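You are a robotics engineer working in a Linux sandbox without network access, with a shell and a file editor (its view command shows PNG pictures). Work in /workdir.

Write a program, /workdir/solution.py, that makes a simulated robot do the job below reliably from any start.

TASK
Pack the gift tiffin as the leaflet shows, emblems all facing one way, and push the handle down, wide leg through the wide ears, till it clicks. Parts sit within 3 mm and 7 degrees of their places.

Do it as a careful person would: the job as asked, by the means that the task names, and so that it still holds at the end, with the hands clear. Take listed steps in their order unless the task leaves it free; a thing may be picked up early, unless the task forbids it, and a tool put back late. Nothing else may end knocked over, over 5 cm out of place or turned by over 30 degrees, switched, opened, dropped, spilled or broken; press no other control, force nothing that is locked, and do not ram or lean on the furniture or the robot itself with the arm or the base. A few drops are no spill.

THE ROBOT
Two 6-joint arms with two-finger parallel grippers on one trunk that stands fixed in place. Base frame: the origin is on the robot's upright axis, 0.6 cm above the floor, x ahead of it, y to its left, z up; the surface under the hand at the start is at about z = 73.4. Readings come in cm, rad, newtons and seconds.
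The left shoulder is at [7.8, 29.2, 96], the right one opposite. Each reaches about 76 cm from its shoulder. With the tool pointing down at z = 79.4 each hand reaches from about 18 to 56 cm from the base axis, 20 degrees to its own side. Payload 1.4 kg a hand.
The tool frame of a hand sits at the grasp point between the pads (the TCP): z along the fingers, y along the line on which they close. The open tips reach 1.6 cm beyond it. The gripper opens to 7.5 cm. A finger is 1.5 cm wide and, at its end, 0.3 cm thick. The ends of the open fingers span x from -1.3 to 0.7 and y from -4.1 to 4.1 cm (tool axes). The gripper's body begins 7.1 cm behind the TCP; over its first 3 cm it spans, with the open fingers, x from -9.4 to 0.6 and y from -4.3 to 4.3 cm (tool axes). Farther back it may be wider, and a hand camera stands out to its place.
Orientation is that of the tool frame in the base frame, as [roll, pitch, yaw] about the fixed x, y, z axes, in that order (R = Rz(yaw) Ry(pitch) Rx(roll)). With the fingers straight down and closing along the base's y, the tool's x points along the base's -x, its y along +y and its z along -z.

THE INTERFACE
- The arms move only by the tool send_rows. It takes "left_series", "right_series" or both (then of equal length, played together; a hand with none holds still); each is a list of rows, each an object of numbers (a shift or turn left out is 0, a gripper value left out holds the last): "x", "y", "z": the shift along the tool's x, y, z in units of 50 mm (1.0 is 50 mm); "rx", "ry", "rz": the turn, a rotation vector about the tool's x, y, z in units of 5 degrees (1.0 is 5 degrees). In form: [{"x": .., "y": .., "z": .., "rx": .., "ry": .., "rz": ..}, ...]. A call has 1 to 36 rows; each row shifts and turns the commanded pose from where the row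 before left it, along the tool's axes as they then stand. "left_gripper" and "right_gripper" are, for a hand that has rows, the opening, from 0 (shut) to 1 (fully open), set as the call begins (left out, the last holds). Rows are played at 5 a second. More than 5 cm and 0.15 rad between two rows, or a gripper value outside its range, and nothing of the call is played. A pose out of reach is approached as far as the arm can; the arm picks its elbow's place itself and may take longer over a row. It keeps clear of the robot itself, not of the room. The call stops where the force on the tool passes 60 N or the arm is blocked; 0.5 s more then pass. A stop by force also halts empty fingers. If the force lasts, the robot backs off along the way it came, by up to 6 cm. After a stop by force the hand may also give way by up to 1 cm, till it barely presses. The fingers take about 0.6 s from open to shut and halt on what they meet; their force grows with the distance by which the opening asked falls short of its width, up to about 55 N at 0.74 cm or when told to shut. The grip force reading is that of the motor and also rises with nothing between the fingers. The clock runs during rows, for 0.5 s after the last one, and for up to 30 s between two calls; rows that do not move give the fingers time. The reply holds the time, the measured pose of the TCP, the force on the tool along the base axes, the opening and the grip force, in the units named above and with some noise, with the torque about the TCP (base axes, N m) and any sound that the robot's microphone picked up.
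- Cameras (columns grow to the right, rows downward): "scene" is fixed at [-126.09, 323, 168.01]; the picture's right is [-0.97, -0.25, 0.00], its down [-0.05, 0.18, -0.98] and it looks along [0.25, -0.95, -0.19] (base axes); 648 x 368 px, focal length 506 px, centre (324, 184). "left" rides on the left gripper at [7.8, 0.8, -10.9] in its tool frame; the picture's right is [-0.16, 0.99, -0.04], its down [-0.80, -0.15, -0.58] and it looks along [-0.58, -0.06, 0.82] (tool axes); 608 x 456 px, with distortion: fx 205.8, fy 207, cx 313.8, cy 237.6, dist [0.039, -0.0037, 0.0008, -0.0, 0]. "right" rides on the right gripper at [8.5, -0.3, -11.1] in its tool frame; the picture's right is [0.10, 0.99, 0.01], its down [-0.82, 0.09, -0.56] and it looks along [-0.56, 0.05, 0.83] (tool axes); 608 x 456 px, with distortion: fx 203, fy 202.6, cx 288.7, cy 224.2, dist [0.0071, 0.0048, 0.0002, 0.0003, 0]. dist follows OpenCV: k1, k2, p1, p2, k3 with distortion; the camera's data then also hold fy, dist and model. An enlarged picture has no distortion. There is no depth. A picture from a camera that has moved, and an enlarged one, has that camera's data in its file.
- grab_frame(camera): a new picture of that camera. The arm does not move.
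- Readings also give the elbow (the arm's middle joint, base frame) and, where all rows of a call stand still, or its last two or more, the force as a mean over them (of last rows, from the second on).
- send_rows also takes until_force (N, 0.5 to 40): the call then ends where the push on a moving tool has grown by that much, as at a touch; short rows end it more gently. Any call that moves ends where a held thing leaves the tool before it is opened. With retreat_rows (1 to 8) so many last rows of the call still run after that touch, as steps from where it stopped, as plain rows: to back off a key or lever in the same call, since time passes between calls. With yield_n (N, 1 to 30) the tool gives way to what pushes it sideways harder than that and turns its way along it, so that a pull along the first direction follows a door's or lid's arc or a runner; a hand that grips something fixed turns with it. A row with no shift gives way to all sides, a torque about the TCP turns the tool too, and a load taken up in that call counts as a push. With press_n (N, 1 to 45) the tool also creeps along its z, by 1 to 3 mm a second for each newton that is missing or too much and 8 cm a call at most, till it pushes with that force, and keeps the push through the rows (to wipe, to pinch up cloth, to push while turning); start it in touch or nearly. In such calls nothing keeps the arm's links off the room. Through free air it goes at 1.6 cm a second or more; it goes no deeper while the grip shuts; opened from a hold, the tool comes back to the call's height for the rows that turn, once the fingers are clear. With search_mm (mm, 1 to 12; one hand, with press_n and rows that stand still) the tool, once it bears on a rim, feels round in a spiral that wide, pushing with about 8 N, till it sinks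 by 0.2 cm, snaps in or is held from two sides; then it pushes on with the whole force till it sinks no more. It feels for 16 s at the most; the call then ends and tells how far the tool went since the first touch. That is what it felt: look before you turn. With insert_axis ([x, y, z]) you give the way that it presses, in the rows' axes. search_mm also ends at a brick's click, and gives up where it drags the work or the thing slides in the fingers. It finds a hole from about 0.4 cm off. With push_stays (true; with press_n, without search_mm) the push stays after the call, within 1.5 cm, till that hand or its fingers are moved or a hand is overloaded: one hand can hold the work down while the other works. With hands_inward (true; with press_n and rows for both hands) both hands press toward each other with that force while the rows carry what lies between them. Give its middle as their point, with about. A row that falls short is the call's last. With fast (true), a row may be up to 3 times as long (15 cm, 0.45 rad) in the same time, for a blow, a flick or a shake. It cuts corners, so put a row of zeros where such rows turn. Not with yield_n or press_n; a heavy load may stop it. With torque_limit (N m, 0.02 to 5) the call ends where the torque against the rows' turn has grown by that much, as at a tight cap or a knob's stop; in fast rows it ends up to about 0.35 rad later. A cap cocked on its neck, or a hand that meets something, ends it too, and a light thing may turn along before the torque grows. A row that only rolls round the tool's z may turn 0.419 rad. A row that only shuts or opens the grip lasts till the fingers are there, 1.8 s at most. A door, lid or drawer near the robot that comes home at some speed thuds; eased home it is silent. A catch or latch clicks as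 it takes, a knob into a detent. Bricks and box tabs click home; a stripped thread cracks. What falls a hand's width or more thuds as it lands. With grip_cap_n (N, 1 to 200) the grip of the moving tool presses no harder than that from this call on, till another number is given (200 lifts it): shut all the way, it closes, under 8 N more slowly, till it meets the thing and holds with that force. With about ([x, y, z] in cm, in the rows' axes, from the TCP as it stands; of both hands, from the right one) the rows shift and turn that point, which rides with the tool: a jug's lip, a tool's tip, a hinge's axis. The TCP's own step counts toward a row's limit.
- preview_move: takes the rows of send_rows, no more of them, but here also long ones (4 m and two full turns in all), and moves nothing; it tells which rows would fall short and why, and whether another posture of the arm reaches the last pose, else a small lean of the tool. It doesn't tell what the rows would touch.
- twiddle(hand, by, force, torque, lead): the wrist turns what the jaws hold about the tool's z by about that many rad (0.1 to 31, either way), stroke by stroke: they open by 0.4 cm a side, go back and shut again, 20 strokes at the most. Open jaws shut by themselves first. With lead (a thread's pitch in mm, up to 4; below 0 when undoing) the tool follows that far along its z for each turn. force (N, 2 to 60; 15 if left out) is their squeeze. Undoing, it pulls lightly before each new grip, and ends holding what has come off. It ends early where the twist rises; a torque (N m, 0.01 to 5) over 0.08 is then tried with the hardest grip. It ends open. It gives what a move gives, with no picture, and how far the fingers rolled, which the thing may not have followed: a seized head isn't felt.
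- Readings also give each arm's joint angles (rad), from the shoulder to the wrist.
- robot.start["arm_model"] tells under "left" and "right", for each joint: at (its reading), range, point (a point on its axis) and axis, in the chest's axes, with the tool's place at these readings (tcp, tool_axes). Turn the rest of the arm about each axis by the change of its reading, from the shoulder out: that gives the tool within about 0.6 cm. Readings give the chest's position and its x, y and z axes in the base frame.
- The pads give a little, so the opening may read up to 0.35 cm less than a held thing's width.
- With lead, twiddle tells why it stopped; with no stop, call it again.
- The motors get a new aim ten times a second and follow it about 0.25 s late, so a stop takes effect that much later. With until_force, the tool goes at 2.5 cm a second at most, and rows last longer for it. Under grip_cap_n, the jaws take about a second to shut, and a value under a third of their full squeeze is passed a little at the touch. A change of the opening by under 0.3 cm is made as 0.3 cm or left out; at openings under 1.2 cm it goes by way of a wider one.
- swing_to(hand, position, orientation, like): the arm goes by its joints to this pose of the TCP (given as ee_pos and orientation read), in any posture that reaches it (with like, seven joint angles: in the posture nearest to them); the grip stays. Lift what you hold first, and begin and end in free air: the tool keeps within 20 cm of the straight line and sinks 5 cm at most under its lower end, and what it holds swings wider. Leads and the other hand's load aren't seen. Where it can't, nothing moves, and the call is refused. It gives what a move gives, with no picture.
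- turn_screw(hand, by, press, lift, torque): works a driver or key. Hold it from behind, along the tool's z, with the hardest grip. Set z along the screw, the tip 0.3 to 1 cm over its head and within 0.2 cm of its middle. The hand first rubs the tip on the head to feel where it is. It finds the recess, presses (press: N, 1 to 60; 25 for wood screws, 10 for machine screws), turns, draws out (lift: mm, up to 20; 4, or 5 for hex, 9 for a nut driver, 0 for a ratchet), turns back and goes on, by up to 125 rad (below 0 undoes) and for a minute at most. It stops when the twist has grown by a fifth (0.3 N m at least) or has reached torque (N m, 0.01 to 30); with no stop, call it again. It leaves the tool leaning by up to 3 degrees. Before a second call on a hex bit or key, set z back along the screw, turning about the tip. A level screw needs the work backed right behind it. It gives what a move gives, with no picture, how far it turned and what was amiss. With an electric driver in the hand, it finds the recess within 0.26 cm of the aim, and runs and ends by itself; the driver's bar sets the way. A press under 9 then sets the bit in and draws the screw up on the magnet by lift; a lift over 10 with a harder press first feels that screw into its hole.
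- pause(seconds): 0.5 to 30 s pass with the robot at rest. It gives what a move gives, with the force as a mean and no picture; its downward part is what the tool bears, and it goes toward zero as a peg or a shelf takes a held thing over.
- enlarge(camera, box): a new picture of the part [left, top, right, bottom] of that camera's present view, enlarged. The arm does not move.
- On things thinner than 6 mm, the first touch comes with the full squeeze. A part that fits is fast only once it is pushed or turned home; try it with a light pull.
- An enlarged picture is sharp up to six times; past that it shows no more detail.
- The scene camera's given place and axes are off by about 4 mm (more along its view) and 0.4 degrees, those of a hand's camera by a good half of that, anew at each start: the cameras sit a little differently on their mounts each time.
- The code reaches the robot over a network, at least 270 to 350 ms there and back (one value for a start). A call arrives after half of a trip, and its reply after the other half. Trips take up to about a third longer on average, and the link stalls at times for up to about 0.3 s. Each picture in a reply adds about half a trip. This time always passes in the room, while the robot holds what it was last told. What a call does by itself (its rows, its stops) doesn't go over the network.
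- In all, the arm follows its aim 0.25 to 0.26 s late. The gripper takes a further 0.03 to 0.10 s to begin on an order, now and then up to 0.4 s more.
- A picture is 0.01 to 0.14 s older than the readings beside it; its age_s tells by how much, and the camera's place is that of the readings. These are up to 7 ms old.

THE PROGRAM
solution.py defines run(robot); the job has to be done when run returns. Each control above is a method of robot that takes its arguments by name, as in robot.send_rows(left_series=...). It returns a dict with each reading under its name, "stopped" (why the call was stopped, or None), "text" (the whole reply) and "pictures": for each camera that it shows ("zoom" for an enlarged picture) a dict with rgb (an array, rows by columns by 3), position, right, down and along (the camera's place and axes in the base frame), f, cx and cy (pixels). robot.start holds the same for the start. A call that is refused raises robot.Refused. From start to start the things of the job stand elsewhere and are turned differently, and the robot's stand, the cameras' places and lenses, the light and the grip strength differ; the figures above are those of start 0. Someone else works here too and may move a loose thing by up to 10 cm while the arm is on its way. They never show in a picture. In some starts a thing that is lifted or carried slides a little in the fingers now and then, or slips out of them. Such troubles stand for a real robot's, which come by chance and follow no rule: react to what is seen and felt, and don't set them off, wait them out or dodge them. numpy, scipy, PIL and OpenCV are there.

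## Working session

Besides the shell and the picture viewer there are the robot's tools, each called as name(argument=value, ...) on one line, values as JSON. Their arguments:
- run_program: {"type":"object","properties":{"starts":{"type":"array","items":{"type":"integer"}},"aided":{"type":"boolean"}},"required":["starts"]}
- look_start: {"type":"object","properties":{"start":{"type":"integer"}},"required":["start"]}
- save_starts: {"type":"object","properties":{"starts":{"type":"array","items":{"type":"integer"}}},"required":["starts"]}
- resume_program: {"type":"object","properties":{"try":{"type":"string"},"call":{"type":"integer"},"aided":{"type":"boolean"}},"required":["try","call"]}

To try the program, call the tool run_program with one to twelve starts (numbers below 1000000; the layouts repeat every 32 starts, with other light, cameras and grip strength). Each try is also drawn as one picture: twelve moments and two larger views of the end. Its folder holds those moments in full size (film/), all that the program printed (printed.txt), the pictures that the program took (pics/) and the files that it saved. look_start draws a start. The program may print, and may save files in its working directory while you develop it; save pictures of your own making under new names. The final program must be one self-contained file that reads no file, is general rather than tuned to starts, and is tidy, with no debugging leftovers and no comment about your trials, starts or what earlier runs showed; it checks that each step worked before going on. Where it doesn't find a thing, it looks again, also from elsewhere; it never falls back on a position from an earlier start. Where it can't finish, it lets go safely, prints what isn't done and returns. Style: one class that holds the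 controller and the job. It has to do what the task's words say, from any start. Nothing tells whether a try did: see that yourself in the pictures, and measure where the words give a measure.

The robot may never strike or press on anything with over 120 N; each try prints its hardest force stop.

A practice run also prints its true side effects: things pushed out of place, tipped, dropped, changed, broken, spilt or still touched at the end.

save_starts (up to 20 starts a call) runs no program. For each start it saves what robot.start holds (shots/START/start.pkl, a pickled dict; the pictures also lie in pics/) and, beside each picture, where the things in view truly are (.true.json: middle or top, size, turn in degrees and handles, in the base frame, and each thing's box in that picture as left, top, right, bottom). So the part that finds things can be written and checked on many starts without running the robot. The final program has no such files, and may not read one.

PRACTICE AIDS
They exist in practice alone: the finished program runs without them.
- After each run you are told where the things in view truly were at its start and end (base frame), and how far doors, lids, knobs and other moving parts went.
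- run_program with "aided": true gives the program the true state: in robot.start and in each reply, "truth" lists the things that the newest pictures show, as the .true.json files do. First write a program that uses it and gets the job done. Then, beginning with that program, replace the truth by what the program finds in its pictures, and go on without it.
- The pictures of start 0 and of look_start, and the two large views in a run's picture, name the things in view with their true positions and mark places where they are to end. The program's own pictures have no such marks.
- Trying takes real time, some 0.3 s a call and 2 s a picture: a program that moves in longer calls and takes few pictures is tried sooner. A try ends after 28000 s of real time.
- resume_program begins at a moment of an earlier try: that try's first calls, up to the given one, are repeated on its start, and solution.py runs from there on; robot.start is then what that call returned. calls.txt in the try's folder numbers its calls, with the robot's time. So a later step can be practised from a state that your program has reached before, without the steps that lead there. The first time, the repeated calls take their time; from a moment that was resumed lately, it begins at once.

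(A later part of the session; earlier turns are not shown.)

run_program(starts=[55,59,48,50,52,57,58,60,61,63], aided=true)

```text
start 55: the program ran to its end; ended at 885 s after 414 calls; force stops 0; side effects: none; picture: runs/037_start55/film.png
truly, at the start (base frame, cm): deep tiffin tin middle [48.1, 10.6, 77.5], turned 17.0 degrees; choco cookie tub middle [64.2, 12.1, 75.1], turned -177.0 degrees; choco cookie tub middle [33.4, -19.8, 75.1], turned -93.0 degrees; yellow tiffin tin middle [50.4, 28.9, 76.0], turned 95.0 degrees; cheese cookie tub middle [44.8, 1.5, 75.1], turned -170.0 degrees; red tiffin tin middle [42.4, 39.6, 76.0], turned -5.0 degrees; jam cookie tub middle [47.1, -22.1, 75.1], turned -70.0 degrees; tiffin lid middle [41.1, 51.5, 75.1], turned 69.0 degrees; tiffin handle middle [59.3, -19.9, 83.1], turned -102.0 degrees; handle stand middle [59.6, -19.9, 75.6], turned -102.0 degrees
truly, at the end (base frame, cm): deep tiffin tin middle [35.6, -6.8, 77.5], turned -81.0 degrees; yellow tiffin tin middle [35.5, -6.9, 83.3], turned -81.0 degrees; cheese cookie tub middle [35.5, -6.8, 83.2], turned -179.0 degrees; red tiffin tin middle [35.5, -6.9, 87.7], turned -81.0 degrees; jam cookie tub middle [35.5, -6.9, 87.6], turned -42.0 degrees; tiffin lid middle [35.4, -6.9, 91.2], turned -8.0 degrees; tiffin handle middle [35.6, -6.8, 87.8], turned -81.0 degrees
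The tiffin is packed.

start 59: the program ran to its end; ended at 756 s after 361 calls; force stops 0; side effects: none; picture: runs/037_start59/film.png
truly, at the start (base frame, cm): deep tiffin tin middle [42.6, 11.4, 77.4], turned 175.0 degrees; choco cookie tub middle [32.9, -25.2, 75.3], turned -24.0 degrees; choco cookie tub middle [50.0, -36.4, 75.3], turned -136.0 degrees; yellow tiffin tin middle [68.3, 15.5, 76.1], turned -7.0 degrees; cheese cookie tub middle [64.8, -11.2, 75.3], turned -130.0 degrees; red tiffin tin middle [49.8, 25.1, 76.1], turned 3.0 degrees; jam cookie tub middle [48.9, -27.1, 75.3], turned -79.0 degrees; tiffin lid middle [45.4, -9.5, 75.2], turned -103.0 degrees; tiffin handle middle [63.4, -29.2, 82.8], turned -155.0 degrees; handle stand middle [63.5, -29.4, 75.7], turned -155.0 degrees
truly, at the end (base frame, cm): deep tiffin tin middle [40.1, 0.6, 77.4], turned -101.0 degrees; choco cookie tub middle [40.0, 0.6, 75.7], turned -16.0 degrees; choco cookie tub middle [40.2, 0.5, 78.8], turned -98.0 degrees; yellow tiffin tin middle [40.1, 0.5, 82.9], turned -101.0 degrees; red tiffin tin middle [40.1, 0.5, 87.1], turned -101.0 degrees; jam cookie tub middle [40.0, 0.6, 87.0], turned -39.0 degrees; tiffin lid middle [40.1, 0.6, 90.4], turned -173.0 degrees; tiffin handle middle [40.1, 0.6, 87.1], turned -100.0 degrees
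The tiffin is packed.

start 48: the program ran to its end; ended at 789 s after 392 calls; force stops 0; side effects: none; picture: runs/037_start48/film.png
truly, at the start (base frame, cm): deep tiffin tin middle [54.4, 26.3, 77.2], turned 11.0 degrees; choco cookie tub middle [31.2, 21.8, 74.9], turned -174.0 degrees; choco cookie tub middle [66.0, 15.1, 74.9], turned 125.0 degrees; yellow tiffin tin middle [51.7, 45.2, 75.8], turned -58.0 degrees; cheese cookie tub middle [44.6, -8.4, 74.9], turned 24.0 degrees; red tiffin tin middle [28.7, 34.6, 75.8], turned -22.0 degrees; jam cookie tub middle [30.6, 14.0, 74.9], turned -74.0 degrees; tiffin lid middle [35.6, 57.7, 74.9], turned 39.0 degrees; tiffin handle middle [48.3, 4.2, 82.6], turned -58.0 degrees; handle stand middle [48.6, 4.4, 75.4], turned -58.0 degrees
truly, at the end (base frame, cm): deep tiffin tin middle [41.3, 27.2, 77.2], turned -32.0 degrees; choco cookie tub middle [41.1, 27.2, 75.4], turned -114.0 degrees; choco cookie tub middle [41.3, 27.2, 78.5], turned 134.0 degrees; yellow tiffin tin middle [41.1, 27.2, 82.8], turned -32.0 degrees; cheese cookie tub middle [41.3, 27.2, 82.7], turned 53.0 degrees; red tiffin tin middle [41.1, 27.1, 87.1], turned -33.0 degrees; jam cookie tub middle [41.2, 27.2, 87.0], turned -45.0 degrees; tiffin lid middle [41.2, 27.2, 90.5], turned -11.0 degrees; tiffin handle middle [41.3, 27.2, 87.1], turned -32.0 degrees
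The tiffin is packed.

start 50: the program ran to its end; ended at 803 s after 365 calls; force stops 0; side effects: none; picture: runs/037_start50/film.png
truly, at the start (base frame, cm): deep tiffin tin middle [67.5, 22.9, 78.1], turned -71.0 degrees; choco cookie tub middle [40.0, 5.5, 75.9], turned -50.0 degrees; choco cookie tub middle [37.9, -15.9, 75.9], turned 68.0 degrees; yellow tiffin tin middle [42.2, 55.6, 76.8], turned 132.0 degrees; cheese cookie tub middle [58.6, 20.6, 75.9], turned -90.0 degrees; red tiffin tin middle [59.3, 38.0, 76.8], turned 104.0 degrees; jam cookie tub middle [49.4, -12.1, 75.9], turned 159.0 degrees; tiffin lid middle [44.2, 41.7, 75.8], turned 78.0 degrees; tiffin handle middle [49.3, 5.5, 83.5], turned -87.0 degrees; handle stand middle [49.6, 5.5, 76.4], turned -87.0 degrees
truly, at the end (base frame, cm): deep tiffin tin middle [39.5, -6.8, 78.1], turned -55.0 degrees; choco cookie tub middle [39.6, -6.8, 76.4], turned -106.0 degrees; yellow tiffin tin middle [39.4, -6.9, 83.7], turned -55.0 degrees; red tiffin tin middle [39.3, -6.8, 87.9], turned -55.0 degrees; jam cookie tub middle [39.4, -6.8, 87.8], turned 164.0 degrees; tiffin lid middle [39.4, -6.9, 91.2], turned 13.0 degrees; tiffin handle middle [39.5, -6.8, 87.9], turned -56.0 degrees
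The tiffin is packed.

start 52: the program ran to its end; ended at 927 s after 464 calls; force stops 0; side effects: none; picture: runs/037_start52/film.png
truly, at the start (base frame, cm): deep tiffin tin middle [34.7, -10.3, 78.7], turned -76.0 degrees; choco cookie tub middle [42.2, 10.4, 76.4], turned 6.0 degrees; choco cookie tub middle [33.5, -33.1, 76.4], turned 78.0 degrees; yellow tiffin tin middle [56.9, 35.5, 77.3], turned -26.0 degrees; cheese cookie tub middle [44.1, -34.3, 76.4], turned -154.0 degrees; red tiffin tin middle [39.5, 41.6, 77.3], turned 107.0 degrees; jam cookie tub middle [56.3, 6.2, 76.4], turned -169.0 degrees; tiffin lid middle [37.6, 22.6, 76.4], turned -82.0 degrees; tiffin handle middle [63.1, -21.2, 84.1], turned -121.0 degrees
truly, at the end (base frame, cm): deep tiffin tin middle [32.2, -0.4, 78.7], turned -70.0 degrees; choco cookie tub middle [32.1, -0.3, 76.9], turned -22.0 degrees; choco cookie tub middle [32.2, -0.4, 80.0], turned 180.0 degrees; yellow tiffin tin middle [32.0, -0.4, 84.3], turned -70.0 degrees; cheese cookie tub middle [30.5, -1.0, 84.2], turned -83.0 degrees; red tiffin tin middle [32.0, -0.4, 88.5], turned -70.0 degrees; jam cookie tub middle [30.5, -0.9, 88.5], turned 172.0 degrees; tiffin lid middle [32.0, -0.4, 91.9], turned -119.0 degrees; tiffin handle middle [32.2, -0.4, 88.6], turned -70.0 degrees
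Trouble: the deep tin is not where it was
Trouble: the handle did not click
Trouble: the handle did not click
Trouble: the handle did not click
Trouble: the handle stands otherwise than planned for
The tiffin is packed.

start 57: the program ran to its end; ended at 696 s after 351 calls; force stops 0; side effects: none; picture: runs/037_start57/film.png
truly, at the start (base frame, cm): deep tiffin tin middle [52.5, 20.5, 77.5], turned 169.0 degrees; choco cookie tub middle [34.8, 1.4, 75.3], turned 177.0 degrees; choco cookie tub middle [46.8, 6.6, 75.3], turned -70.0 degrees; yellow tiffin tin middle [60.4, 42.0, 76.2], turned 150.0 degrees; cheese cookie tub middle [53.3, 1.0, 75.3], turned -67.0 degrees; red tiffin tin middle [36.1, 17.7, 76.2], turned -146.0 degrees; jam cookie tub middle [31.8, -7.4, 75.3], turned -86.0 degrees; tiffin lid middle [47.0, 41.5, 75.2], turned 2.0 degrees; tiffin handle middle [46.1, -12.0, 83.0], turned -104.0 degrees; handle stand middle [46.4, -12.1, 75.8], turned -104.0 degrees
truly, at the end (base frame, cm): deep tiffin tin middle [45.7, 28.4, 77.5], turned -124.0 degrees; choco cookie tub middle [45.8, 28.4, 78.9], turned -140.0 degrees; choco cookie tub middle [45.7, 28.4, 75.8], turned -47.0 degrees; yellow tiffin tin middle [45.6, 28.4, 83.1], turned -124.0 degrees; cheese cookie tub middle [45.8, 28.4, 83.0], turned -14.0 degrees; red tiffin tin middle [45.6, 28.3, 87.4], turned -124.0 degrees; jam cookie tub middle [45.7, 28.4, 87.3], turned -34.0 degrees; tiffin lid middle [45.6, 28.3, 90.7], turned -11.0 degrees; tiffin handle middle [45.7, 28.4, 87.4], turned -124.0 degrees
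The tiffin is packed.

start 58: the program ran to its end; ended at 736 s after 358 calls; force stops 0; side effects: none; picture: runs/037_start58/film.png
truly, at the start (base frame, cm): deep tiffin tin middle [43.5, 18.6, 78.5], turned -176.0 degrees; choco cookie tub middle [28.2, 7.8, 76.1], turned -45.0 degrees; choco cookie tub middle [28.6, 30.7, 76.1], turned -151.0 degrees; yellow tiffin tin middle [39.9, 44.8, 77.1], turned -36.0 degrees; cheese cookie tub middle [28.0, 16.1, 76.1], turned 128.0 degrees; red tiffin tin middle [26.8, 64.1, 77.1], turned -136.0 degrees; jam cookie tub middle [37.6, -6.2, 76.1], turned -100.0 degrees; tiffin lid middle [19.5, 49.2, 76.1], turned -19.0 degrees; tiffin handle middle [50.4, 0.2, 84.2], turned -55.0 degrees; handle stand middle [50.6, 0.4, 76.7], turned -55.0 degrees
truly, at the end (base frame, cm): deep tiffin tin middle [39.2, 22.7, 78.5], turned -63.0 degrees; choco cookie tub middle [39.2, 22.7, 76.7], turned -11.0 degrees; choco cookie tub middle [39.2, 22.7, 79.9], turned 135.0 degrees; yellow tiffin tin middle [39.1, 22.7, 84.3], turned -63.0 degrees; cheese cookie tub middle [39.1, 22.8, 84.2], turned 173.0 degrees; red tiffin tin middle [39.1, 22.7, 88.8], turned -63.0 degrees; jam cookie tub middle [39.1, 22.6, 88.7], turned -67.0 degrees; tiffin lid middle [39.0, 22.5, 92.3], turned -46.0 degrees; tiffin handle middle [39.2, 22.7, 88.8], turned -64.0 degrees; leaflet middle [61.7, 63.6, 87.4], turned -78.0 degrees
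The tiffin is packed.

start 60: the program ran to its end; ended at 686 s after 344 calls; force stops 0; side effects: none; picture: runs/037_start60/film.png
truly, at the start (base frame, cm): deep tiffin tin middle [52.8, 36.9, 78.3], turned -20.0 degrees; choco cookie tub middle [36.7, 2.4, 76.1], turned 137.0 degrees; choco cookie tub middle [28.6, -9.5, 76.1], turned -7.0 degrees; yellow tiffin tin middle [52.1, 55.2, 76.9], turned -77.0 degrees; cheese cookie tub middle [53.1, 24.2, 76.1], turned -10.0 degrees; red tiffin tin middle [35.5, 64.7, 76.9], turned 63.0 degrees; jam cookie tub middle [43.2, -11.3, 76.1], turned 125.0 degrees; tiffin lid middle [33.1, 50.2, 76.0], turned -159.0 degrees; tiffin handle middle [57.3, 4.0, 83.6], turned -86.0 degrees; handle stand middle [57.6, 4.0, 76.6], turned -86.0 degrees
truly, at the end (base frame, cm): deep tiffin tin middle [37.9, 18.8, 78.3], turned -62.0 degrees; choco cookie tub middle [37.8, 18.8, 76.6], turned 168.0 degrees; yellow tiffin tin middle [37.8, 18.8, 83.8], turned -62.0 degrees; red tiffin tin middle [37.8, 18.8, 87.9], turned -62.0 degrees; jam cookie tub middle [37.9, 18.9, 87.8], turned 156.0 degrees; tiffin lid middle [37.8, 18.8, 91.2], turned 140.0 degrees; tiffin handle middle [37.9, 18.8, 88.0], turned -63.0 degrees
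Trouble: the red tin is not where it was
The tiffin is packed.

start 61: the program ran to its end; ended at 750 s after 358 calls; force stops 0; side effects: none; picture: runs/037_start61/film.png
truly, at the start (base frame, cm): deep tiffin tin middle [56.0, 33.4, 78.0], turned -166.0 degrees; choco cookie tub middle [31.4, 27.7, 75.7], turned -179.0 degrees; choco cookie tub middle [42.6, 26.8, 75.7], turned -124.0 degrees; yellow tiffin tin middle [42.7, 43.6, 76.6], turned 161.0 degrees; cheese cookie tub middle [41.3, 14.5, 75.7], turned -170.0 degrees; red tiffin tin middle [39.6, 63.1, 76.6], turned -15.0 degrees; jam cookie tub middle [40.3, 4.8, 75.7], turned -60.0 degrees; tiffin lid middle [26.3, 62.8, 75.7], turned 10.0 degrees; tiffin handle middle [63.6, 8.4, 83.5], turned -73.0 degrees
truly, at the end (base frame, cm): deep tiffin tin middle [28.6, 49.6, 78.0], turned -19.0 degrees; choco cookie tub middle [28.7, 49.6, 79.4], turned -80.0 degrees; choco cookie tub middle [28.8, 49.5, 76.2], turned -74.0 degrees; yellow tiffin tin middle [28.6, 49.6, 83.7], turned -19.0 degrees; cheese cookie tub middle [28.6, 49.6, 83.6], turned -104.0 degrees; red tiffin tin middle [28.5, 49.6, 88.0], turned -20.0 degrees; jam cookie tub middle [28.7, 49.6, 87.9], turned 24.0 degrees; tiffin lid middle [28.5, 49.5, 91.3], turned 0.0 degrees; tiffin handle middle [28.6, 49.6, 88.0], turned -20.0 degrees; leaflet middle [63.4, 70.2, 87.2], turned -82.0 degrees
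The tiffin is packed.

start 63: the program ran to its end; ended at 750 s after 364 calls; force stops 0; side effects: none; picture: runs/037_start63/film.png
truly, at the start (base frame, cm): deep tiffin tin middle [42.4, 20.5, 77.0], turned -137.0 degrees; choco cookie tub middle [34.7, 32.0, 74.7], turned 25.0 degrees; choco cookie tub middle [55.6, 20.8, 74.7], turned 152.0 degrees; yellow tiffin tin middle [29.6, 46.1, 75.6], turned 50.0 degrees; cheese cookie tub middle [45.0, 6.1, 74.7], turned -75.0 degrees; red tiffin tin middle [42.9, 65.3, 75.6], turned -110.0 degrees; jam cookie tub middle [52.3, -7.8, 74.7], turned -127.0 degrees; tiffin lid middle [48.0, 39.4, 74.7], turned -50.0 degrees; tiffin handle middle [67.5, 10.7, 82.4], turned -99.0 degrees
truly, at the end (base frame, cm): deep tiffin tin middle [42.4, 20.4, 77.0], turned -137.0 degrees; choco cookie tub middle [42.4, 20.4, 75.2], turned 11.0 degrees; choco cookie tub middle [42.4, 20.6, 78.3], turned 149.0 degrees; yellow tiffin tin middle [42.3, 20.5, 82.6], turned -136.0 degrees; cheese cookie tub middle [42.3, 20.4, 82.5], turned -58.0 degrees; red tiffin tin middle [42.3, 20.4, 86.8], turned -136.0 degrees; jam cookie tub middle [42.3, 20.5, 86.8], turned -109.0 degrees; tiffin lid middle [42.3, 20.4, 90.2], turned -86.0 degrees; tiffin handle middle [42.4, 20.4, 86.9], turned -136.0 degrees; leaflet middle [63.8, 63.6, 85.8], turned -73.0 degrees
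The tiffin is packed.
```

```bash
cd /workdir; ls; ls runs | tail -15; wc -l src/*.py; cat build.sh
```

```text
build.sh
dev
layouts.py
layouts2.py
pics
runs
shots
solution.py
src
src_v1
start0
v
036_start54
036_start55
036_start56
036_start59
036_start62
037_start48
037_start50
037_start52
037_start55
037_start57
037_start58
037_start59
037_start60
037_start61
037_start63
  110 src/a_geometry.py
   75 src/b_arms.py
   38 src/c_shapes.py
   81 src/d_parts.py
  246 src/e_vision.py
   80 src/f_room.py
 1136 src/g_job.py
 1766 total
#!/bin/sh
# build.sh [dev [state.pkl]]
cd /workdir
cat src/*.py > solution.py
[ "$1" = dev ] && cat dev/harness.py >> solution.py
[ -n "$2" ] && python3 - "$2" <<'P' >> solution.py
import sys,zlib,base64
print("RESUME = %d, %r"%(int(sys.argv[1][-8:-4]),base64.b64encode(zlib.compress(open(sys.argv[1],'rb').read()))))
P
python3 -c "import ast;ast.parse(open('solution.py').read())"; wc solution.py
```

```bash
cd /workdir; cat src/g_job.py | sed -n 1,620p
```

```text
# ---------------------------------------------------------------- The job

# What may be wrong at first: log of the parts' size, the table's height, and for each arm its
# joint zeros, the joints' sag for each cm of overhang, its base and its camera's seat.
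ARM_DOUBT = [0.015, 0.02, 0.015, 0.05, 0.05, 0.05, 1e-6, 3e-4, 2e-4, 1e-4, 1e-4, 1e-4,
             1.0, 1.0, 1.0, 0.05, 0.05, 0.05, 0.005, 0.005, 0.005]
MODEL_DOUBT = np.array([0.03, 1.2] + 2 * ARM_DOUBT)
LEAST_WIDTH = {"tin": 0.12, "tub": 4.6, "lid": 1.4, "handle": 1.3}
CAMERA_WANDER = np.array([0.05, 0.05, 0.07, 0.002, 0.002, 0.002])


class TiffinPacker:
    """Drives both arms through the job. A step that goes wrong raises RuntimeError."""

    def __init__(self, robot):
        self.robot, self.reading = robot, robot.start
        self.model = np.zeros(len(MODEL_DOUBT))
        self.spots, self.sightings, self.misfit = [], [], 0.0
        self.things = [Record(name=name, shape=shape, tint=np.array(tint), tints=[], level=level, pose=None,
                              spot=None, lost=True, lead=0.0, corrections=0, packed=False,
                              rest=STAND_FLOOR if shape is HANDLE else 0.0)
                       for name, shape, tint, level in STEPS]
        self.surveyed = False
        self.stand = None
        self.footing = []
        self.site = None
        self.drift = np.zeros(6)
        self.nudge_way, self.nudge_slack = np.zeros(3), 0.04
        self.clicked = False
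        self.setbacks = 0
        self.arms = []
        for index, name in enumerate(SHOULDERS):
            tool = self.read_tool(name)
            joints = solve_joints(name, tool)[0]
            lens = robot.start["pictures"][name]
            camera = inv(tool) @ camera_of(lens)
            self.arms.append(Record(
                name=name, wanted=joints, command=joints, lead=np.zeros(6), lens=make_view(lens),
                given_camera=camera, camera=camera, table_colour=None, opening=FULL_OPENING,
                load=None, hold=None, loose=False, origin=None, plan=None, tries=0, way_out=None,
                parked=False, columns=2 + 21 * index + np.arange(21)))
        self.busy = self.arms[0]

    # ------------------------------------------------------------ Calibration

    @property
    def scale(self):
        return np.exp(self.model[0])

    @property
    def table(self):
        return 74.0 + self.model[1]

    @property
    def packed(self):
        return [thing for thing in self.things if thing.packed]

    @property
    def missing(self):
        return [thing.name for thing in self.things if thing.lost]

    @property
    def base(self):
        """The top tin of the stack."""
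        return next((thing for thing in self.packed[::-1] if thing.shape.kind == "tin"), None)

    def read_tool(self, name):
        rotation = Rotation.from_euler("xyz", self.reading[name + "_orientation"]).as_rotvec()
        return from_vector([*self.reading[name + "_ee_pos"], *rotation])

    def true_frames(self, arm, joints):
        zeros, sag, base, _ = np.split(self.model[arm.columns], [6, 12, 15])
        joints = joints + zeros + sag * overhangs(arm.name, joints)
        return shift(*base) @ np.array(joint_frames(arm.name, joints))

    def joints_for(self, arm, tool):
        """The joint readings at which the tool truly has this pose, and their slack."""
        zeros, sag, base, _ = np.split(self.model[arm.columns], [6, 12, 15])
        tool = shift(*-base) @ tool
        offsets = zeros + sag * overhangs(arm.name, solve_joints(arm.name, tool, zeros)[0])
        return solve_joints(arm.name, tool, offsets)

    def tool(self, arm):
        return self.true_frames(arm, solve_joints(arm.name, self.read_tool(arm.name))[0])[-1]

    def aim(self, arm):
        return self.true_frames(arm, arm.wanted)[-1]

    def camera_seat(self, arm):
        return from_vector(self.model[arm.columns[15:]]) @ arm.camera

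    def sightings_by(self, arm):
        return sum(sighting.arm is arm for sighting in self.sightings)

    def linearised(self, sighting):
        """Where a sighting puts its part, the slopes by the model, and the arm's and fit's noise."""
        frames = self.true_frames(sighting.arm, sighting.joints)
        camera = frames[-1] @ self.camera_seat(sighting.arm)
        pose = camera @ stretched(sighting.pose, self.scale)
        swings = motion_slopes(frames, pose[:3, 3])
        joints = np.transpose([swings[k][:, 3 + axis] for k, (_, axis) in enumerate(LINKS)])
        sag = joints * overhangs(sighting.arm.name, sighting.joints)
        ray = np.r_[(pose - camera)[:3, 3], 0, 0, 0]
        wander = motion_slopes([camera], pose[:3, 3])[0] * CAMERA_WANDER
        axes = np.kron(np.eye(2), pose[:3, :3])
        noise = axes @ sighting.covariance @ axes.T + np.outer(ray, ray) * 0.003**2
        return pose, np.c_[ray, joints, sag, np.eye(6, 3), swings[-1]], wander @ wander.T, noise

    def adjust(self):
        """One least-squares step on the model and the spots where parts stood; gives the misfit."""
        count = len(self.model)
        terms = [(np.arange(count), np.eye(count), self.model, np.diag(MODEL_DOUBT**2))]
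        for index, spot in enumerate(self.spots):
            spot.columns = count + 6 * index + np.arange(6)
            if spot.rest is not None:
                height = spot.rest * self.scale
                miss = [spot.pose[2, 3] - self.table - height, -spot.pose[1, 2], spot.pose[0, 2]]
                slopes = np.c_[[-height, 0, 0], [-1, 0, 0], np.eye(3)]
                terms.append(([0, 1, *spot.columns[2:5]], slopes, miss, np.diag(spot.play)**2))
        for sighting in self.sightings:
            spot = self.spots[sighting.spot]
            pose, slopes, wander, noise = self.linearised(sighting)
            miss = difference(pose, spot.pose)
            spot.latest = displaced(spot.pose, wander @ np.linalg.solve(wander + noise, miss))
            terms.append(([0, *sighting.arm.columns, *spot.columns], np.c_[slopes, -np.eye(6)],
                          miss, wander + noise))
        step, misfit = least_squares(terms, count + 6 * len(self.spots))
        self.model = self.model + step[:count]
        for spot in self.spots:
            spot.pose = displaced(spot.pose, step[spot.columns])
        return misfit

    def record(self, view, thing, fit):
        """Adds a sighting at the part's last spot or else at a new one; False if neither fits."""
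        loose = thing.shape.kind == "handle"
        fresh = Record(pose=view.camera @ stretched(fit.pose, self.scale), rest=thing.rest,
                       play=[0.15, 0.04, 0.04] if loose else [0.04, 0.003, 0.003])
        covariance = inv(fit.information + np.diag([1] * 5 + [100])) + np.diag([0] * 3 + [0.004**2] * 3)
        for spot in [len(self.spots)] if thing.spot is None else [thing.spot, len(self.spots)]:
            before = copy.deepcopy((self.model, self.spots))
            if spot == len(self.spots):
                self.spots.append(fresh)
            self.sightings.append(Record(arm=view.arm, joints=view.joints, spot=spot, pose=fit.pose,
                                         covariance=covariance))
            misfit = [self.adjust() for _ in range(3)][-1]
            if misfit < self.misfit + 40:
                self.misfit, thing.spot, thing.lost = misfit, spot, False
                thing.tints += fit.tints
                for other in self.things:
                    if other.spot is not None:
                        other.pose = self.spots[other.spot].latest
                for other in self.packed:
                    if other is not self.base:
                        rise = (other.rest - self.base.rest) * self.scale
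                        other.spot, other.pose = None, shift(z=rise) @ self.base.pose
                if thing.rest in (0, STAND_FLOOR):
                    self.footing.append(spot)
                if thing.rest == STAND_FLOOR:
                    self.stand = spot
                view.camera = self.true_frames(view.arm, view.joints)[-1] @ self.camera_seat(view.arm)
                return True
            self.model, self.spots = before
            self.sightings.pop()
        return False

    # ------------------------------------------------------------ Seeing

    def solids_of(self, thing, pose):
        return [apply(pose, corners * self.scale) for corners in thing.shape.solids]

    def in_view(self, view, pose):
        """A part's pose in the camera's frame, as if the part had its nominal size."""
        return stretched(inv(view.camera) @ pose, 1 / self.scale)

    def picture(self, arm, solids=None, margin=1.0):
        """A new view from a hand: all that it sees, or enlarged round the given solids."""
        size = np.array(arm.lens.clear.shape[::-1])
        low, high = 0 * size, size
        if solids is not None:
            points = apply(inv(self.tool(arm) @ self.camera_seat(arm)), np.vstack(solids))
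            low = project(arm.lens, points - [margin, margin, 0]).min(axis=0).clip(0, size - 80)
            high = project(arm.lens, points + [margin, margin, 0]).max(axis=0).clip(low + 80, size)
        reply = self.robot.enlarge(camera=arm.name, box=[int(edge) for edge in (*low, *high)])
        view = make_view(reply["pictures"]["zoom"])
        tool = camera_of(reply["pictures"]["zoom"]) @ inv(arm.given_camera)
        view.arm, view.joints = arm, solve_joints(arm.name, tool)[0]
        view.camera = self.true_frames(arm, view.joints)[-1] @ self.camera_seat(arm)
        return view

    def seat_camera(self, arm):
        """Finds the camera's true place on its hand by the fingertips, and the table's colour."""
        view = self.picture(arm, [apply(self.tool(arm), tip) for tip in FINGERTIPS.solids])
        fit = fit_shape(view, FINGERTIPS, [inv(arm.given_camera)], 1.0, 0.001, -1.1)
        error = (arm.given_camera @ fit.pose)[:3, 3]
        if fit.support > 0.6 and norm(error) < 1.3:
            arm.camera = shift(*-error) @ arm.given_camera
        lens = self.uncovered(Record(**vars(arm.lens), arm=arm))
        pixels = project(lens, apply(inv(view.camera), block(range(35, 58), range(-15, 30), [self.table])))
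        arm.table_colour = np.median(pixels_at(lens.rgb, pixels[pixels_at(lens.clear, pixels) > 0]), axis=0)

    def near_wall(self, view):
        """The pixels in which the top tin's wall stands before what is in the tin."""
        pose, height = inv(view.camera) @ self.base.pose, self.base.shape.height
        mouth = apply(pose, lathe([(4.42, height), (4.42, height + 1)]) * self.scale)
        return area_of(view, self.solids_of(self.base, pose)[:1], 0.1) & (1 - area_of(view, [mouth], -0.1))

    def uncovered(self, view, thing=None, pose=None):
        """The view without what the fingers cover, and what covers a part at the given pose."""
        to_camera = inv(self.camera_seat(view.arm))
        covered = area_of(view, [apply(to_camera, piece) for piece in gripper_solids(self.width(view.arm))], 0.2)
        stacked = thing and self.is_over_stack(pose)
        if stacked and thing.shape is TUB:
            covered |= self.near_wall(view)
        for other in self.things if thing else []:
            if other is thing or other.lost or other.packed and stacked:
                continue
            mine, theirs = inv(view.camera) @ pose, inv(view.camera) @ other.pose
            nearer = norm(apply(theirs, other.shape.middle)) < norm(apply(mine, thing.shape.middle))
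            if nearer or other is view.arm.load:
                area = area_of(view, self.solids_of(other, theirs), 0.15)
                inside = other.shape is TUB and self.is_over_stack(other.pose)
                covered |= area & (1 - self.near_wall(view)) if inside else area
        view = Record(**{**vars(view), "clear": view.clear & (1 - covered)})
        if thing:
            beam = apply(inv(view.camera), AROUND_BEAM)
            view.unsure = area_of(view, [beam[beam[:, 2] > 1]], 0)
        return view

    def sunk_depth(self, thing, pose):
        """How much of a part's foot is hidden in the stack or in the handle's stand."""
        if thing.rest == STAND_FLOOR:
            return STAND_TOP - STAND_FLOOR + 0.2
        if thing.shape is TUB or thing.rest == 0 or not self.is_over_stack(pose):
            return -1.0
        if thing.packed:
            return 0.8
        return self.base.shape.height - (pose - self.base.pose)[2, 3] / self.scale + (-0.3 if thing.shape is LID else 0.3)

    def nearest_paint(self, shape, tints):
        paints = np.array([thing.tint for thing in self.things if thing.shape is shape])
        return paints[norm(paints - np.median(tints, axis=0), axis=1).argmin()]

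    def may_be(self, thing, tints):
        """Whether tints are those of a part; before it has first been seen, of any of its shape."""
        if not tints:
            return False
        own = thing.tint if self.surveyed else self.nearest_paint(thing.shape, thing.tints or tints)
        return (self.nearest_paint(thing.shape, tints) == own).all() and likeness(tints[0], own) > 0.15

    def overlay(self, view, thing, pose, spreads=SPREADS[-1:], doubt=0.01):
        """Draws a part's outline onto the edges right beside it, with no search."""
        return snap_outline(self.uncovered(view, thing, pose), thing.shape, self.in_view(view, pose),
                            self.sunk_depth(thing, pose), [doubt] * 3, spreads)

    def match(self, view, thing, guesses, reach, lean, rough=False):
        """Fits a part near the guessed poses; None unless its outline and its paint are there."""
        view = self.uncovered(view, thing, guesses[0])
        poses = self.in_view(view, guesses)
        if apply(poses[0], thing.shape.middle)[0, 2] < 6:
            return None
        known = thing.shape.turns is None or self.is_over_stack(guesses[0]) and not thing.lost
        fit = fit_shape(view, thing.shape, poses, reach, lean, self.sunk_depth(thing, guesses[0]),
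                        () if rough else (0,) if known else (0, np.pi))
        if fit.shown * fit.support < 0.28 or fit.support < (0.5 if rough else 0.7 if thing.lost else 0.6):
            return None
        paint = paint_of(view, thing.shape, fit.pose)
        tints = [] if paint is None or fit.shown < 0.6 else [tint_of(paint, view.arm.table_colour)]
        if (thing.lost or reach > 3) and not self.may_be(thing, tints):
            return None
        if not known and not rough:
            agrees = thing.lead and fit.pose[:3, 0] @ self.in_view(view, thing.pose)[:3, 0]
            earlier = np.sign(agrees) * (abs(agrees) > 0.9) * min(thing.lead, 10 if thing.lost else 20)
            lead = fit.merit - fit.rival.merit + earlier
            thing.lead, fit = abs(lead), fit if lead >= 0 else fit.rival
        return Record(**vars(fit), tints=tints)

    def measure(self, view, thing, guess=None, reach=1.5):
        """Measures a standing part in a view; False if it is not there."""
        unsure = self.sightings_by(view.arm) < 3
< truncated lines 280-350 >
... thing.pose).shown > 0.4:
                thing.lost = True
                raise RuntimeError(f"the {thing.name} is not where it was")
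        return view

    def candidates(self, view, thing):
        """Places on the table at which a view shows the part's round edge, or the handle's wood."""
        radius, height = thing.shape.ring
        xs, ys = np.mgrid[8:84:0.2, -58:92:0.2]
        seen = apply(inv(view.camera), np.dstack([xs, ys, 0 * xs + self.table + (thing.rest + height) * self.scale]))
        pixels = np.float32(project(view, seen))
        clear = pixels_at(self.uncovered(view).clear, pixels) * (norm(seen, axis=2) < 68)
        if radius:
            image = cv2.remap(view.image, pixels, None, cv2.INTER_LINEAR)
            scores = ring_scores(image, clear, radius * self.scale / 0.2)
        else:
            wood = likeness(tint_of(cv2.blur(view.rgb, (3, 3)), view.arm.table_colour), thing.tint)
            wood = pixels_at(wood, pixels) * clear
            scores = cv2.GaussianBlur(wood, (0, 0), 4) - cv2.GaussianBlur(wood, (0, 0), 12)
            scores = 3 * cv2.GaussianBlur(scores.clip(0)**2, (0, 0), 9)**0.5
        for other in self.things:
            if not other.lost and other.rest == thing.rest:
                scores[np.hypot(xs - other.pose[0, 3], ys - other.pose[1, 3]) < 5] = 0
        for _ in range(6):
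            best = np.unravel_index(scores.argmax(), scores.shape)
            if scores[best] > 0.3:
                yield shift(xs[best], ys[best], self.table + thing.rest * self.scale)
            scores[np.hypot(xs - xs[best], ys - ys[best]) < 4] = 0

    def spot_in(self, view, thing):
        """Tries the likely places of a lost part in a wide view, then enlarged; True if found."""
        view.camera = self.true_frames(view.arm, view.joints)[-1] @ self.camera_seat(view.arm)
        if not thing.packed:
            thing.rest = STAND_FLOOR if thing.shape is HANDLE else 0.0
        yaws = np.arange(0, 180, 15 if thing.shape is HANDLE else 180) * DEG
        fits = [self.match(view, thing, place @ turn(Z, yaws), 3.0, 0.04, rough=True)
                for place in self.candidates(view, thing)]
        for fit in sorted(filter(None, fits), key=lambda fit: -fit.support)[:3]:
            guess = view.camera @ stretched(fit.pose, self.scale)
            taken = any(norm((other.pose - guess)[:2, 3]) < 4.5 for other in self.things
                        if not other.lost and other.rest == thing.rest)
            if not taken and self.measure(self.picture(view.arm, self.solids_of(thing, guess), 1.5), thing, guess):
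                return True
        return False

    def search(self, arm):
        """Looks for all lost parts from where the hand is; tubs first, as they fix the table's height."""
        view, missed = self.picture(arm), []
        for thing in sorted(self.things, key=lambda thing: thing.shape is not TUB):
            ready = thing.shape is TUB or self.sightings_by(arm)
            vain = not self.surveyed and any(shape is thing.shape for shape in missed)
            if thing.lost and ready and not vain and not self.spot_in(view, thing):
                missed.append(thing.shape)

    def tell_apart(self):
        """Gives the parts of each shape the names that suit their paints best, and notes the paints."""
        for shape in (TUB, FLAT_TIN):
            alike = [thing for thing in self.things if thing.shape is shape]
            order = min(itertools.permutations(map(copy.copy, alike)), key=lambda order: norm(
                [np.median(seen.tints, axis=0) - thing.tint for seen, thing in zip(order, alike)]))
            for seen, thing in zip(order, alike):
                thing.pose, thing.spot, thing.lead, thing.tints = seen.pose, seen.spot, seen.lead, seen.tints
        self.things[1].tints = self.things[2].tints = self.things[1].tints + self.things[2].tints
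        for thing in self.things:
            thing.tint = np.median(thing.tints, axis=0)
        self.surveyed = True

    def review(self, arm):
        """Calibrates an arm by known parts in plain view: one without a twin, then the outermost."""
        lens = self.uncovered(Record(**vars(arm.lens), arm=arm))
        to_camera = inv(self.tool(arm) @ self.camera_seat(arm))

        def is_plain(thing):
            corners = self.solids_of(thing, to_camera @ thing.pose)[0]
            return pixels_at(lens.clear, project(lens, corners)).all() and norm(corners[0]) < 60

        def is_single(thing):
            return (self.nearest_paint(thing.shape, thing.tints) != BROWN).any()

        def is_seen(thing, reach):
            view = self.picture(arm, self.solids_of(thing, thing.pose), reach + 1)
            return self.measure(view, thing, reach=reach)

        plain = [thing for thing in self.things[:-1] if not thing.lost and is_plain(thing)]
        plain.sort(key=lambda thing: norm((to_camera @ thing.pose)[:3, 3]))
        if any(is_single(thing) and is_seen(thing, 8) for thing in plain):
            plain.sort(key=lambda thing: (to_camera @ thing.pose)[0, 3])
            for thing in plain[:1] + plain[1:][-1:]:
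                is_seen(thing, 3.5)

    def face(self, point, slant):
        """Brings a hand's camera close to a point; gives the arm."""
        plan = self.plan_view(point, slant)
        self.travel(plan.arm, plan.tool, opening=FULL_OPENING)
        return plan.arm

    def inspect(self, thing):
        """Looks for a part on the stack, from above; if it is not there, it counts as lost."""
        top = apply(self.seat_of(thing), [0, 0, thing.shape.height * self.scale])[0]
        top[2] = max(top[2], self.base.pose[2, 3] + self.base.shape.height * self.scale)
        if thing.shape is TUB:
            view = self.look(self.face(top, 10 * DEG), self.base)
            thing.lost = not self.measure_tub(view, thing)
        else:
            view = self.picture(self.face(top, 35 * DEG), self.solids_of(thing, self.seat_of(thing)), 3)
            thing.rest = None
            thing.lost = not self.measure(view, thing, self.seat_of(thing), 3)

    def survey(self):
        """Finds every lost part, from one lookout after another; the first round calibrates too."""
        for index, (hand, *angles) in enumerate(LOOKOUTS):
            arm = self.arms[hand == "right"]
            calibrating = not self.surveyed and (index < 6 or self.sightings_by(arm) < 4)
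            if calibrating or self.missing:
                self.travel(arm, self.perch(arm, *np.radians(angles)), opening=FULL_OPENING)
            if calibrating:
                self.review(arm)
            if self.missing:
                self.search(arm)
        if self.missing:
            raise RuntimeError("not found: " + ", ".join(self.missing))
        if not self.surveyed:
            self.tell_apart()

    # ------------------------------------------------------------ Moving

    def send(self, arm, joints, rest=2, opening=None, **options):
        """Plays joint angles as rows, then stands still for a few rows."""
        joints = np.vstack([arm.command, *joints])
        rows = rows_along(joint_frames(arm.name, joints)[-1]) if len(joints) > 1 else []
        rows += [{"x": 0.0}] * rest
        arm.command, arm.parked = joints[-1], False
        if opening is not None:
            arm.opening = opening
            options[arm.name + "_gripper"] = float(np.clip(opening / FULL_OPENING, 0, 1))
        for first in range(0, len(rows), 36):
            self.reading = self.robot.send_rows(**{arm.name + "_series": rows[first:first + 36]}, **options)
            if arm.load:
                arm.load.pose = self.tool(arm) @ arm.hold
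            self.clicked |= bool(re.search("heard:.*(snap|click)", self.reading["text"]))
            if self.reading["stopped"] or "out of reach" in self.reading["text"]:
                arm.wanted = arm.command = solve_joints(arm.name, self.read_tool(arm.name))[0]
                arm.lead = np.zeros(6)
                raise RuntimeError(f"the {arm.name} hand stopped: {self.reading['stopped'] or 'out of reach'}")

    def follow(self, arm, poses, **options):
        joints, slack = self.joints_for(arm, poses)
        if slack.min() < -0.03:
            raise RuntimeError(f"a pose is out of the {arm.name} hand's reach")
        arm.wanted = joints[-1]
        self.send(arm, (joints + arm.lead).clip(JOINT_LOW + 0.005, JOINT_HIGH - 0.005), **options)

    def miss(self, arm, goal):
        """How far the load, or else the fingertips, are from where the goal would put them."""
        point = arm.hold if arm.load else shift(z=TIP)
        return difference(goal @ point, self.tool(arm) @ point)

    def step(self, arm, goal, gain=(0.6, 0.6, 0.6, 0, 0, 0), **options):
        """A short straight move that also makes up a share of what the last one missed by."""
        point = arm.hold if arm.load else shift(z=TIP)
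        beyond = displaced(goal @ point, self.miss(arm, self.aim(arm)) * gain) @ inv(point)
        lead = arm.lead + self.joints_for(arm, beyond)[0] - self.joints_for(arm, goal)[0]
        arm.lead = lead / max(1, (abs(lead) / [0.04, 0.06, 0.06, 0.12, 0.1, 0.1]).max())
        self.follow(arm, straight(arm.name, self.aim(arm), goal, pace=0.35), **options)

    def settle(self, arm, goal, within, tries=6, twist=0.03):
        """Steps to a goal until the soft joints have brought the hand there, within cm and twist."""
        miss = np.zeros(6)
        for attempt in range(tries):
            miss, before = self.miss(arm, goal), miss
            crooked = norm(miss[3:]) > twist and attempt < tries - 3
            if attempt and norm(miss[:3] * [1, 1, 0.5]) < within and not crooked:
                return
            overshot = attempt > 1 and miss[:3] @ unit(before[:3]) < -0.12
            self.step(arm, goal, [0.35 if overshot else 0.75] * 3 + [0.9 * crooked] * 3, rest=3)
            if self.push_on(arm) > 16:
                raise RuntimeError(f"the {arm.name} hand bears on something")

    def lower(self, arm, goal, heights, limit=np.inf, gain=0.6):
        """Steps to heights above a goal, or until the push on the hand has grown by a limit."""
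        pushes = []
        for height in heights:
            self.step(arm, shift(z=height) @ goal, (gain, gain, 0.6, 0, 0, 0))
            pushes.append(self.push_on(arm))
            if pushes[-1] > np.clip(pushes[0], 2, 6) + limit:
                return

    def creep(self, arm, offset):
        """Shifts the hand in steps so small that it does not overshoot."""
        start = self.aim(arm)
        for share in np.linspace(0, 1, int(norm(offset) / 0.1) + 2)[1:]:
            self.step(arm, shift(*share * offset) @ start, [0.3] * 3 + [0] * 3)
        for _ in range(8):
            if self.miss(arm, self.aim(arm))[:3] @ unit(offset) > 0.04:
                self.step(arm, self.aim(arm))

    def room(self, without=(), posts=(), floor=0.0):
        """What a hand has to keep clear of, apart from the given parts."""
        posts = [*posts, *[(*base[:2], 6.5, 102.0) for base in SHOULDERS.values()]]
        for thing in self.things:
            if thing.pose is not None and not any(thing is other for other in without):
                posts += self.posts_of(thing.shape, thing.pose)
        if self.stand is not None:
            blocks = apply(levelled(self.spots[self.stand].pose), block([-5, 0, 5], [0], [0]))
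            posts += [(x, y, 4.8, self.table + STAND_TOP * self.scale) for x, y, _ in blocks]
        near = [[6, -60], [6, 60], [30, -50], [30, 45]]
        fence = ConvexHull(near + [self.spots[spot].pose[:2, 3] for spot in self.footing]).equations
        return Record(posts=posts, fence=fence, table=self.table, floor=self.table + floor)

    def posts_of(self, shape, pose):
        tops = [(apply(pose, np.array([x, 0, top]) * self.scale)[0], radius) for x, radius, top in shape.posts]
        return [(x, y, radius * self.scale, z) for (x, y, z), radius in tops]

    def route(self, arm, goal):
        """The shortest clear way to a goal by two corners, one near either end."""
        room = self.room([arm.load], floor=3.5)
        balls = hand_balls(FULL_OPENING if arm.load is None else self.width(arm), arm.camera)
        if arm.load:
            holds = swung(arm.hold, [0, 40, -40] if arm.loose else [0])
            points = np.vstack(apply(shift(z=2 * arm.loose) @ holds, arm.load.shape.points[::11] * self.scale))
            balls = np.r_[balls, np.c_[points, np.zeros(len(points))]]
        ends = np.array([self.aim(arm), goal])
        gaps, slack = clearance(room, balls, ends), min(self.joints_for(arm, ends)[1].min(), 0.05)

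        def is_clear(start, end, margin):
            poses = straight(arm.name, start, end)
            away = norm(poses[:, None, :3, 3] - ends[:, :3, 3], axis=2)
            wanted = (gaps - 0.3 + 0.15 * away).min(axis=1).clip(None, margin)
            return (self.joints_for(arm, poses)[1].min() > slack - 0.01
                    and (clearance(room, balls, poses) > wanted).all())

        def corners(end, sidesteps, margin):
            steps = np.transpose(grid([8, 0, -5, -12, -24], sidesteps, [0, 2, 4, 8, 13, 19, 25]))
            steps = apply(turn(Z, bearing(SHOULDERS[arm.name], end[:3, 3])), steps)
            return [corner for corner in shift(*steps.T) @ end if is_clear(end, corner, margin)]

        def length(way):
            sides = norm(np.diff(np.array(way)[:, :3, 3], axis=0), axis=1)
            return sides.sum() + 2 * (sides > 0.1).sum()

        for sidesteps, margin in (([0], 2.0), ([0, 7, -7, 16, -16], 2.0), ([0, 4, -4, 11, -11], 1.0)):
            ways = itertools.product(ends[:1], *[corners(end, sidesteps, margin) for end in ends], [goal])
            for way in sorted(ways, key=length)[:1500]:
                if is_clear(*way[1:3], margin):
                    return np.concatenate([straight(arm.name, *pair) for pair in zip(way, way[1:])])
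        raise RuntimeError(f"the {arm.name} hand finds no clear way")

    def perch(self, arm, heading, tilt, roll=0.0):
        """A pose high over the table and near the shoulder."""
        pose = turn(Z, heading) @ shift(28 + 12 * tilt, 0, 3 + 6 * tilt) @ pointing(0, tilt)
        joints = solve_joints(arm.name, shift(*SHOULDERS[arm.name]) @ pose)[0]
        return self.true_frames(arm, joints + [0, 0, 0, 0, 0, roll])[-1]

    def park(self, arm):
        if not arm.parked:
            arm.way_out = None
            self.follow(arm, self.route(arm, self.perch(arm, PARKING[arm.name], 8 * DEG)), rest=0)
            arm.parked = True

    def travel(self, arm, goal, **options):
        self.park(self.arms[arm is self.arms[0]])
        self.busy, arm.way_out = arm, None
        self.follow(arm, self.route(arm, goal), rest=3, **options)
        arm.way_out = goal

    def withdraw(self, arm):
        if arm.way_out is not None:
            self.step(arm, arm.way_out, 0)
            arm.way_out = None

    def width(self, arm):
```

```bash
cd /workdir; cat src/g_job.py | sed -n 276,352p
```

```text
    def measure(self, view, thing, guess=None, reach=1.5):
        """Measures a standing part in a view; False if it is not there."""
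        unsure = self.sightings_by(view.arm) < 3
        lean = 0.06 if unsure or thing.rest in (None, STAND_FLOOR) else 0.015
        guess = thing.pose if guess is None else guess
        fit = self.match(view, thing, [guess], max(reach, 4.5 * (unsure and not thing.lost)), lean)
        return fit is not None and self.record(view, thing, fit)

    def refit_handle(self, view, tool):
        """Fits the held handle, which may have shifted, swung and rolled about its bar."""
        arm, bar = view.arm, shift(z=BAR * self.scale)
        view, slips = self.uncovered(view), np.zeros((24, 4))
        for share, grain in ((1, 0.25), (0.25, 0.16), (0.08, 0.1)):
            slips = slips[:, None] + np.random.uniform(-share, share, (24, 400, 4)) * [1.3, 1.3, 20, 28]
            x, z, swing, roll = np.moveaxis(slips, -1, 0)
            poses = tool @ shift(x, 0, z) @ swung(arm.hold @ bar @ turn(X, roll * DEG) @ inv(bar), swing)
            scores = outline_scores(view, HANDLE, self.in_view(view, poses), grain)
            best = np.argsort(-scores.max(axis=1))
            best = best, scores[best].argmax(axis=1)
            slips, poses = slips[best], poses[best]
        return max((self.overlay(view, arm.load, pose, SPREADS[1:], 0.05) for pose in poses[:4]),
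                   key=lambda fit: fit.merit)

    def measure_load(self, view):
        """Measures how the load sits in the fingers.

        It may be where it was, a little beside it, or have slipped farther; a greater change counts
        only if it fits the picture clearly better.
        """
        arm, thing, camera = view.arm, view.arm.load, self.camera_seat(view.arm)
        tool = view.camera @ inv(camera)
        fits = [self.overlay(view, thing, tool @ arm.hold)]
        fits[0].pose = self.in_view(view, tool @ arm.hold)
        enough = 0.55 if fits[0].support > 0.6 else 0.3
        if fits[0].shown > enough and self.sunk_depth(thing, tool @ arm.hold) < 1:
            fits.append(self.overlay(view, thing, tool @ arm.hold, SPREADS))
            for swings in ([0], [0, 7, -7, 14, -14], [0, 22, -22, 30, -30, 40, -40]):
                fit = (self.refit_handle(view, tool) if thing.shape is HANDLE
                       else self.match(view, thing, tool @ swung(arm.hold, swings), 1.5, 0.08))
                fits += [fit] if fit else []
                if max(fit.support for fit in fits) > 0.8:
                    break
        caution = 0.035 if thing.shape is TUB else 0.01
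        trust = [fit.support - caution * index - 0.02 * norm((fit.pose - fits[0].pose)[:3, 3])
                 for index, fit in enumerate(fits)]
        fit = fits[np.argmax(trust)]
        arm.loose = max(trust) < 0.53 and fit.shown > 0.15
        if arm.loose:
            raise RuntimeError(f"the {thing.name} is not as it was in the fingers")
        arm.hold = camera @ stretched(fit.pose, self.scale)
        thing.pose = tool @ arm.hold

    def measure_base(self, arm):
        self.measure(self.picture(arm, self.solids_of(self.base, self.base.pose)), self.base, reach=0.8)

    def measure_tub(self, view, tub):
        """Measures a tub in the top tin, where the ray to its lid meets the height it must have."""
        seat, height = self.seat_of(tub), TUB.ring[1] * self.scale
        fit = self.match(view, tub, [seat], 2.0, 0.03)
        if fit is None:
            return False
        top = apply(view.camera @ stretched(fit.pose, self.scale), [0, 0, height])[0]
        ray, excess = top - view.camera[:3, 3], top[2] - seat[2, 3] - height
        tub.pose = shift(*top - ray * excess / ray[2]) @ shift(z=-height)
        return abs(excess) < 1.2

    def look(self, arm, *things, reach=1.5):
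        """Measures the load and the given parts in one picture; a part that should show and doesn't is lost."""
        shown = [*things, arm.load] if arm.load else things
        view = self.picture(arm, [solid for thing in shown for solid in self.solids_of(thing, thing.pose)], reach)
        if arm.load:
            self.measure_load(view)
        for thing in things:
            if not self.measure(view, thing, reach=reach) and self.overlay(view, thing, thing.pose).shown > 0.4:
                thing.lost = True
                raise RuntimeError(f"the {thing.name} is not where it was")
```

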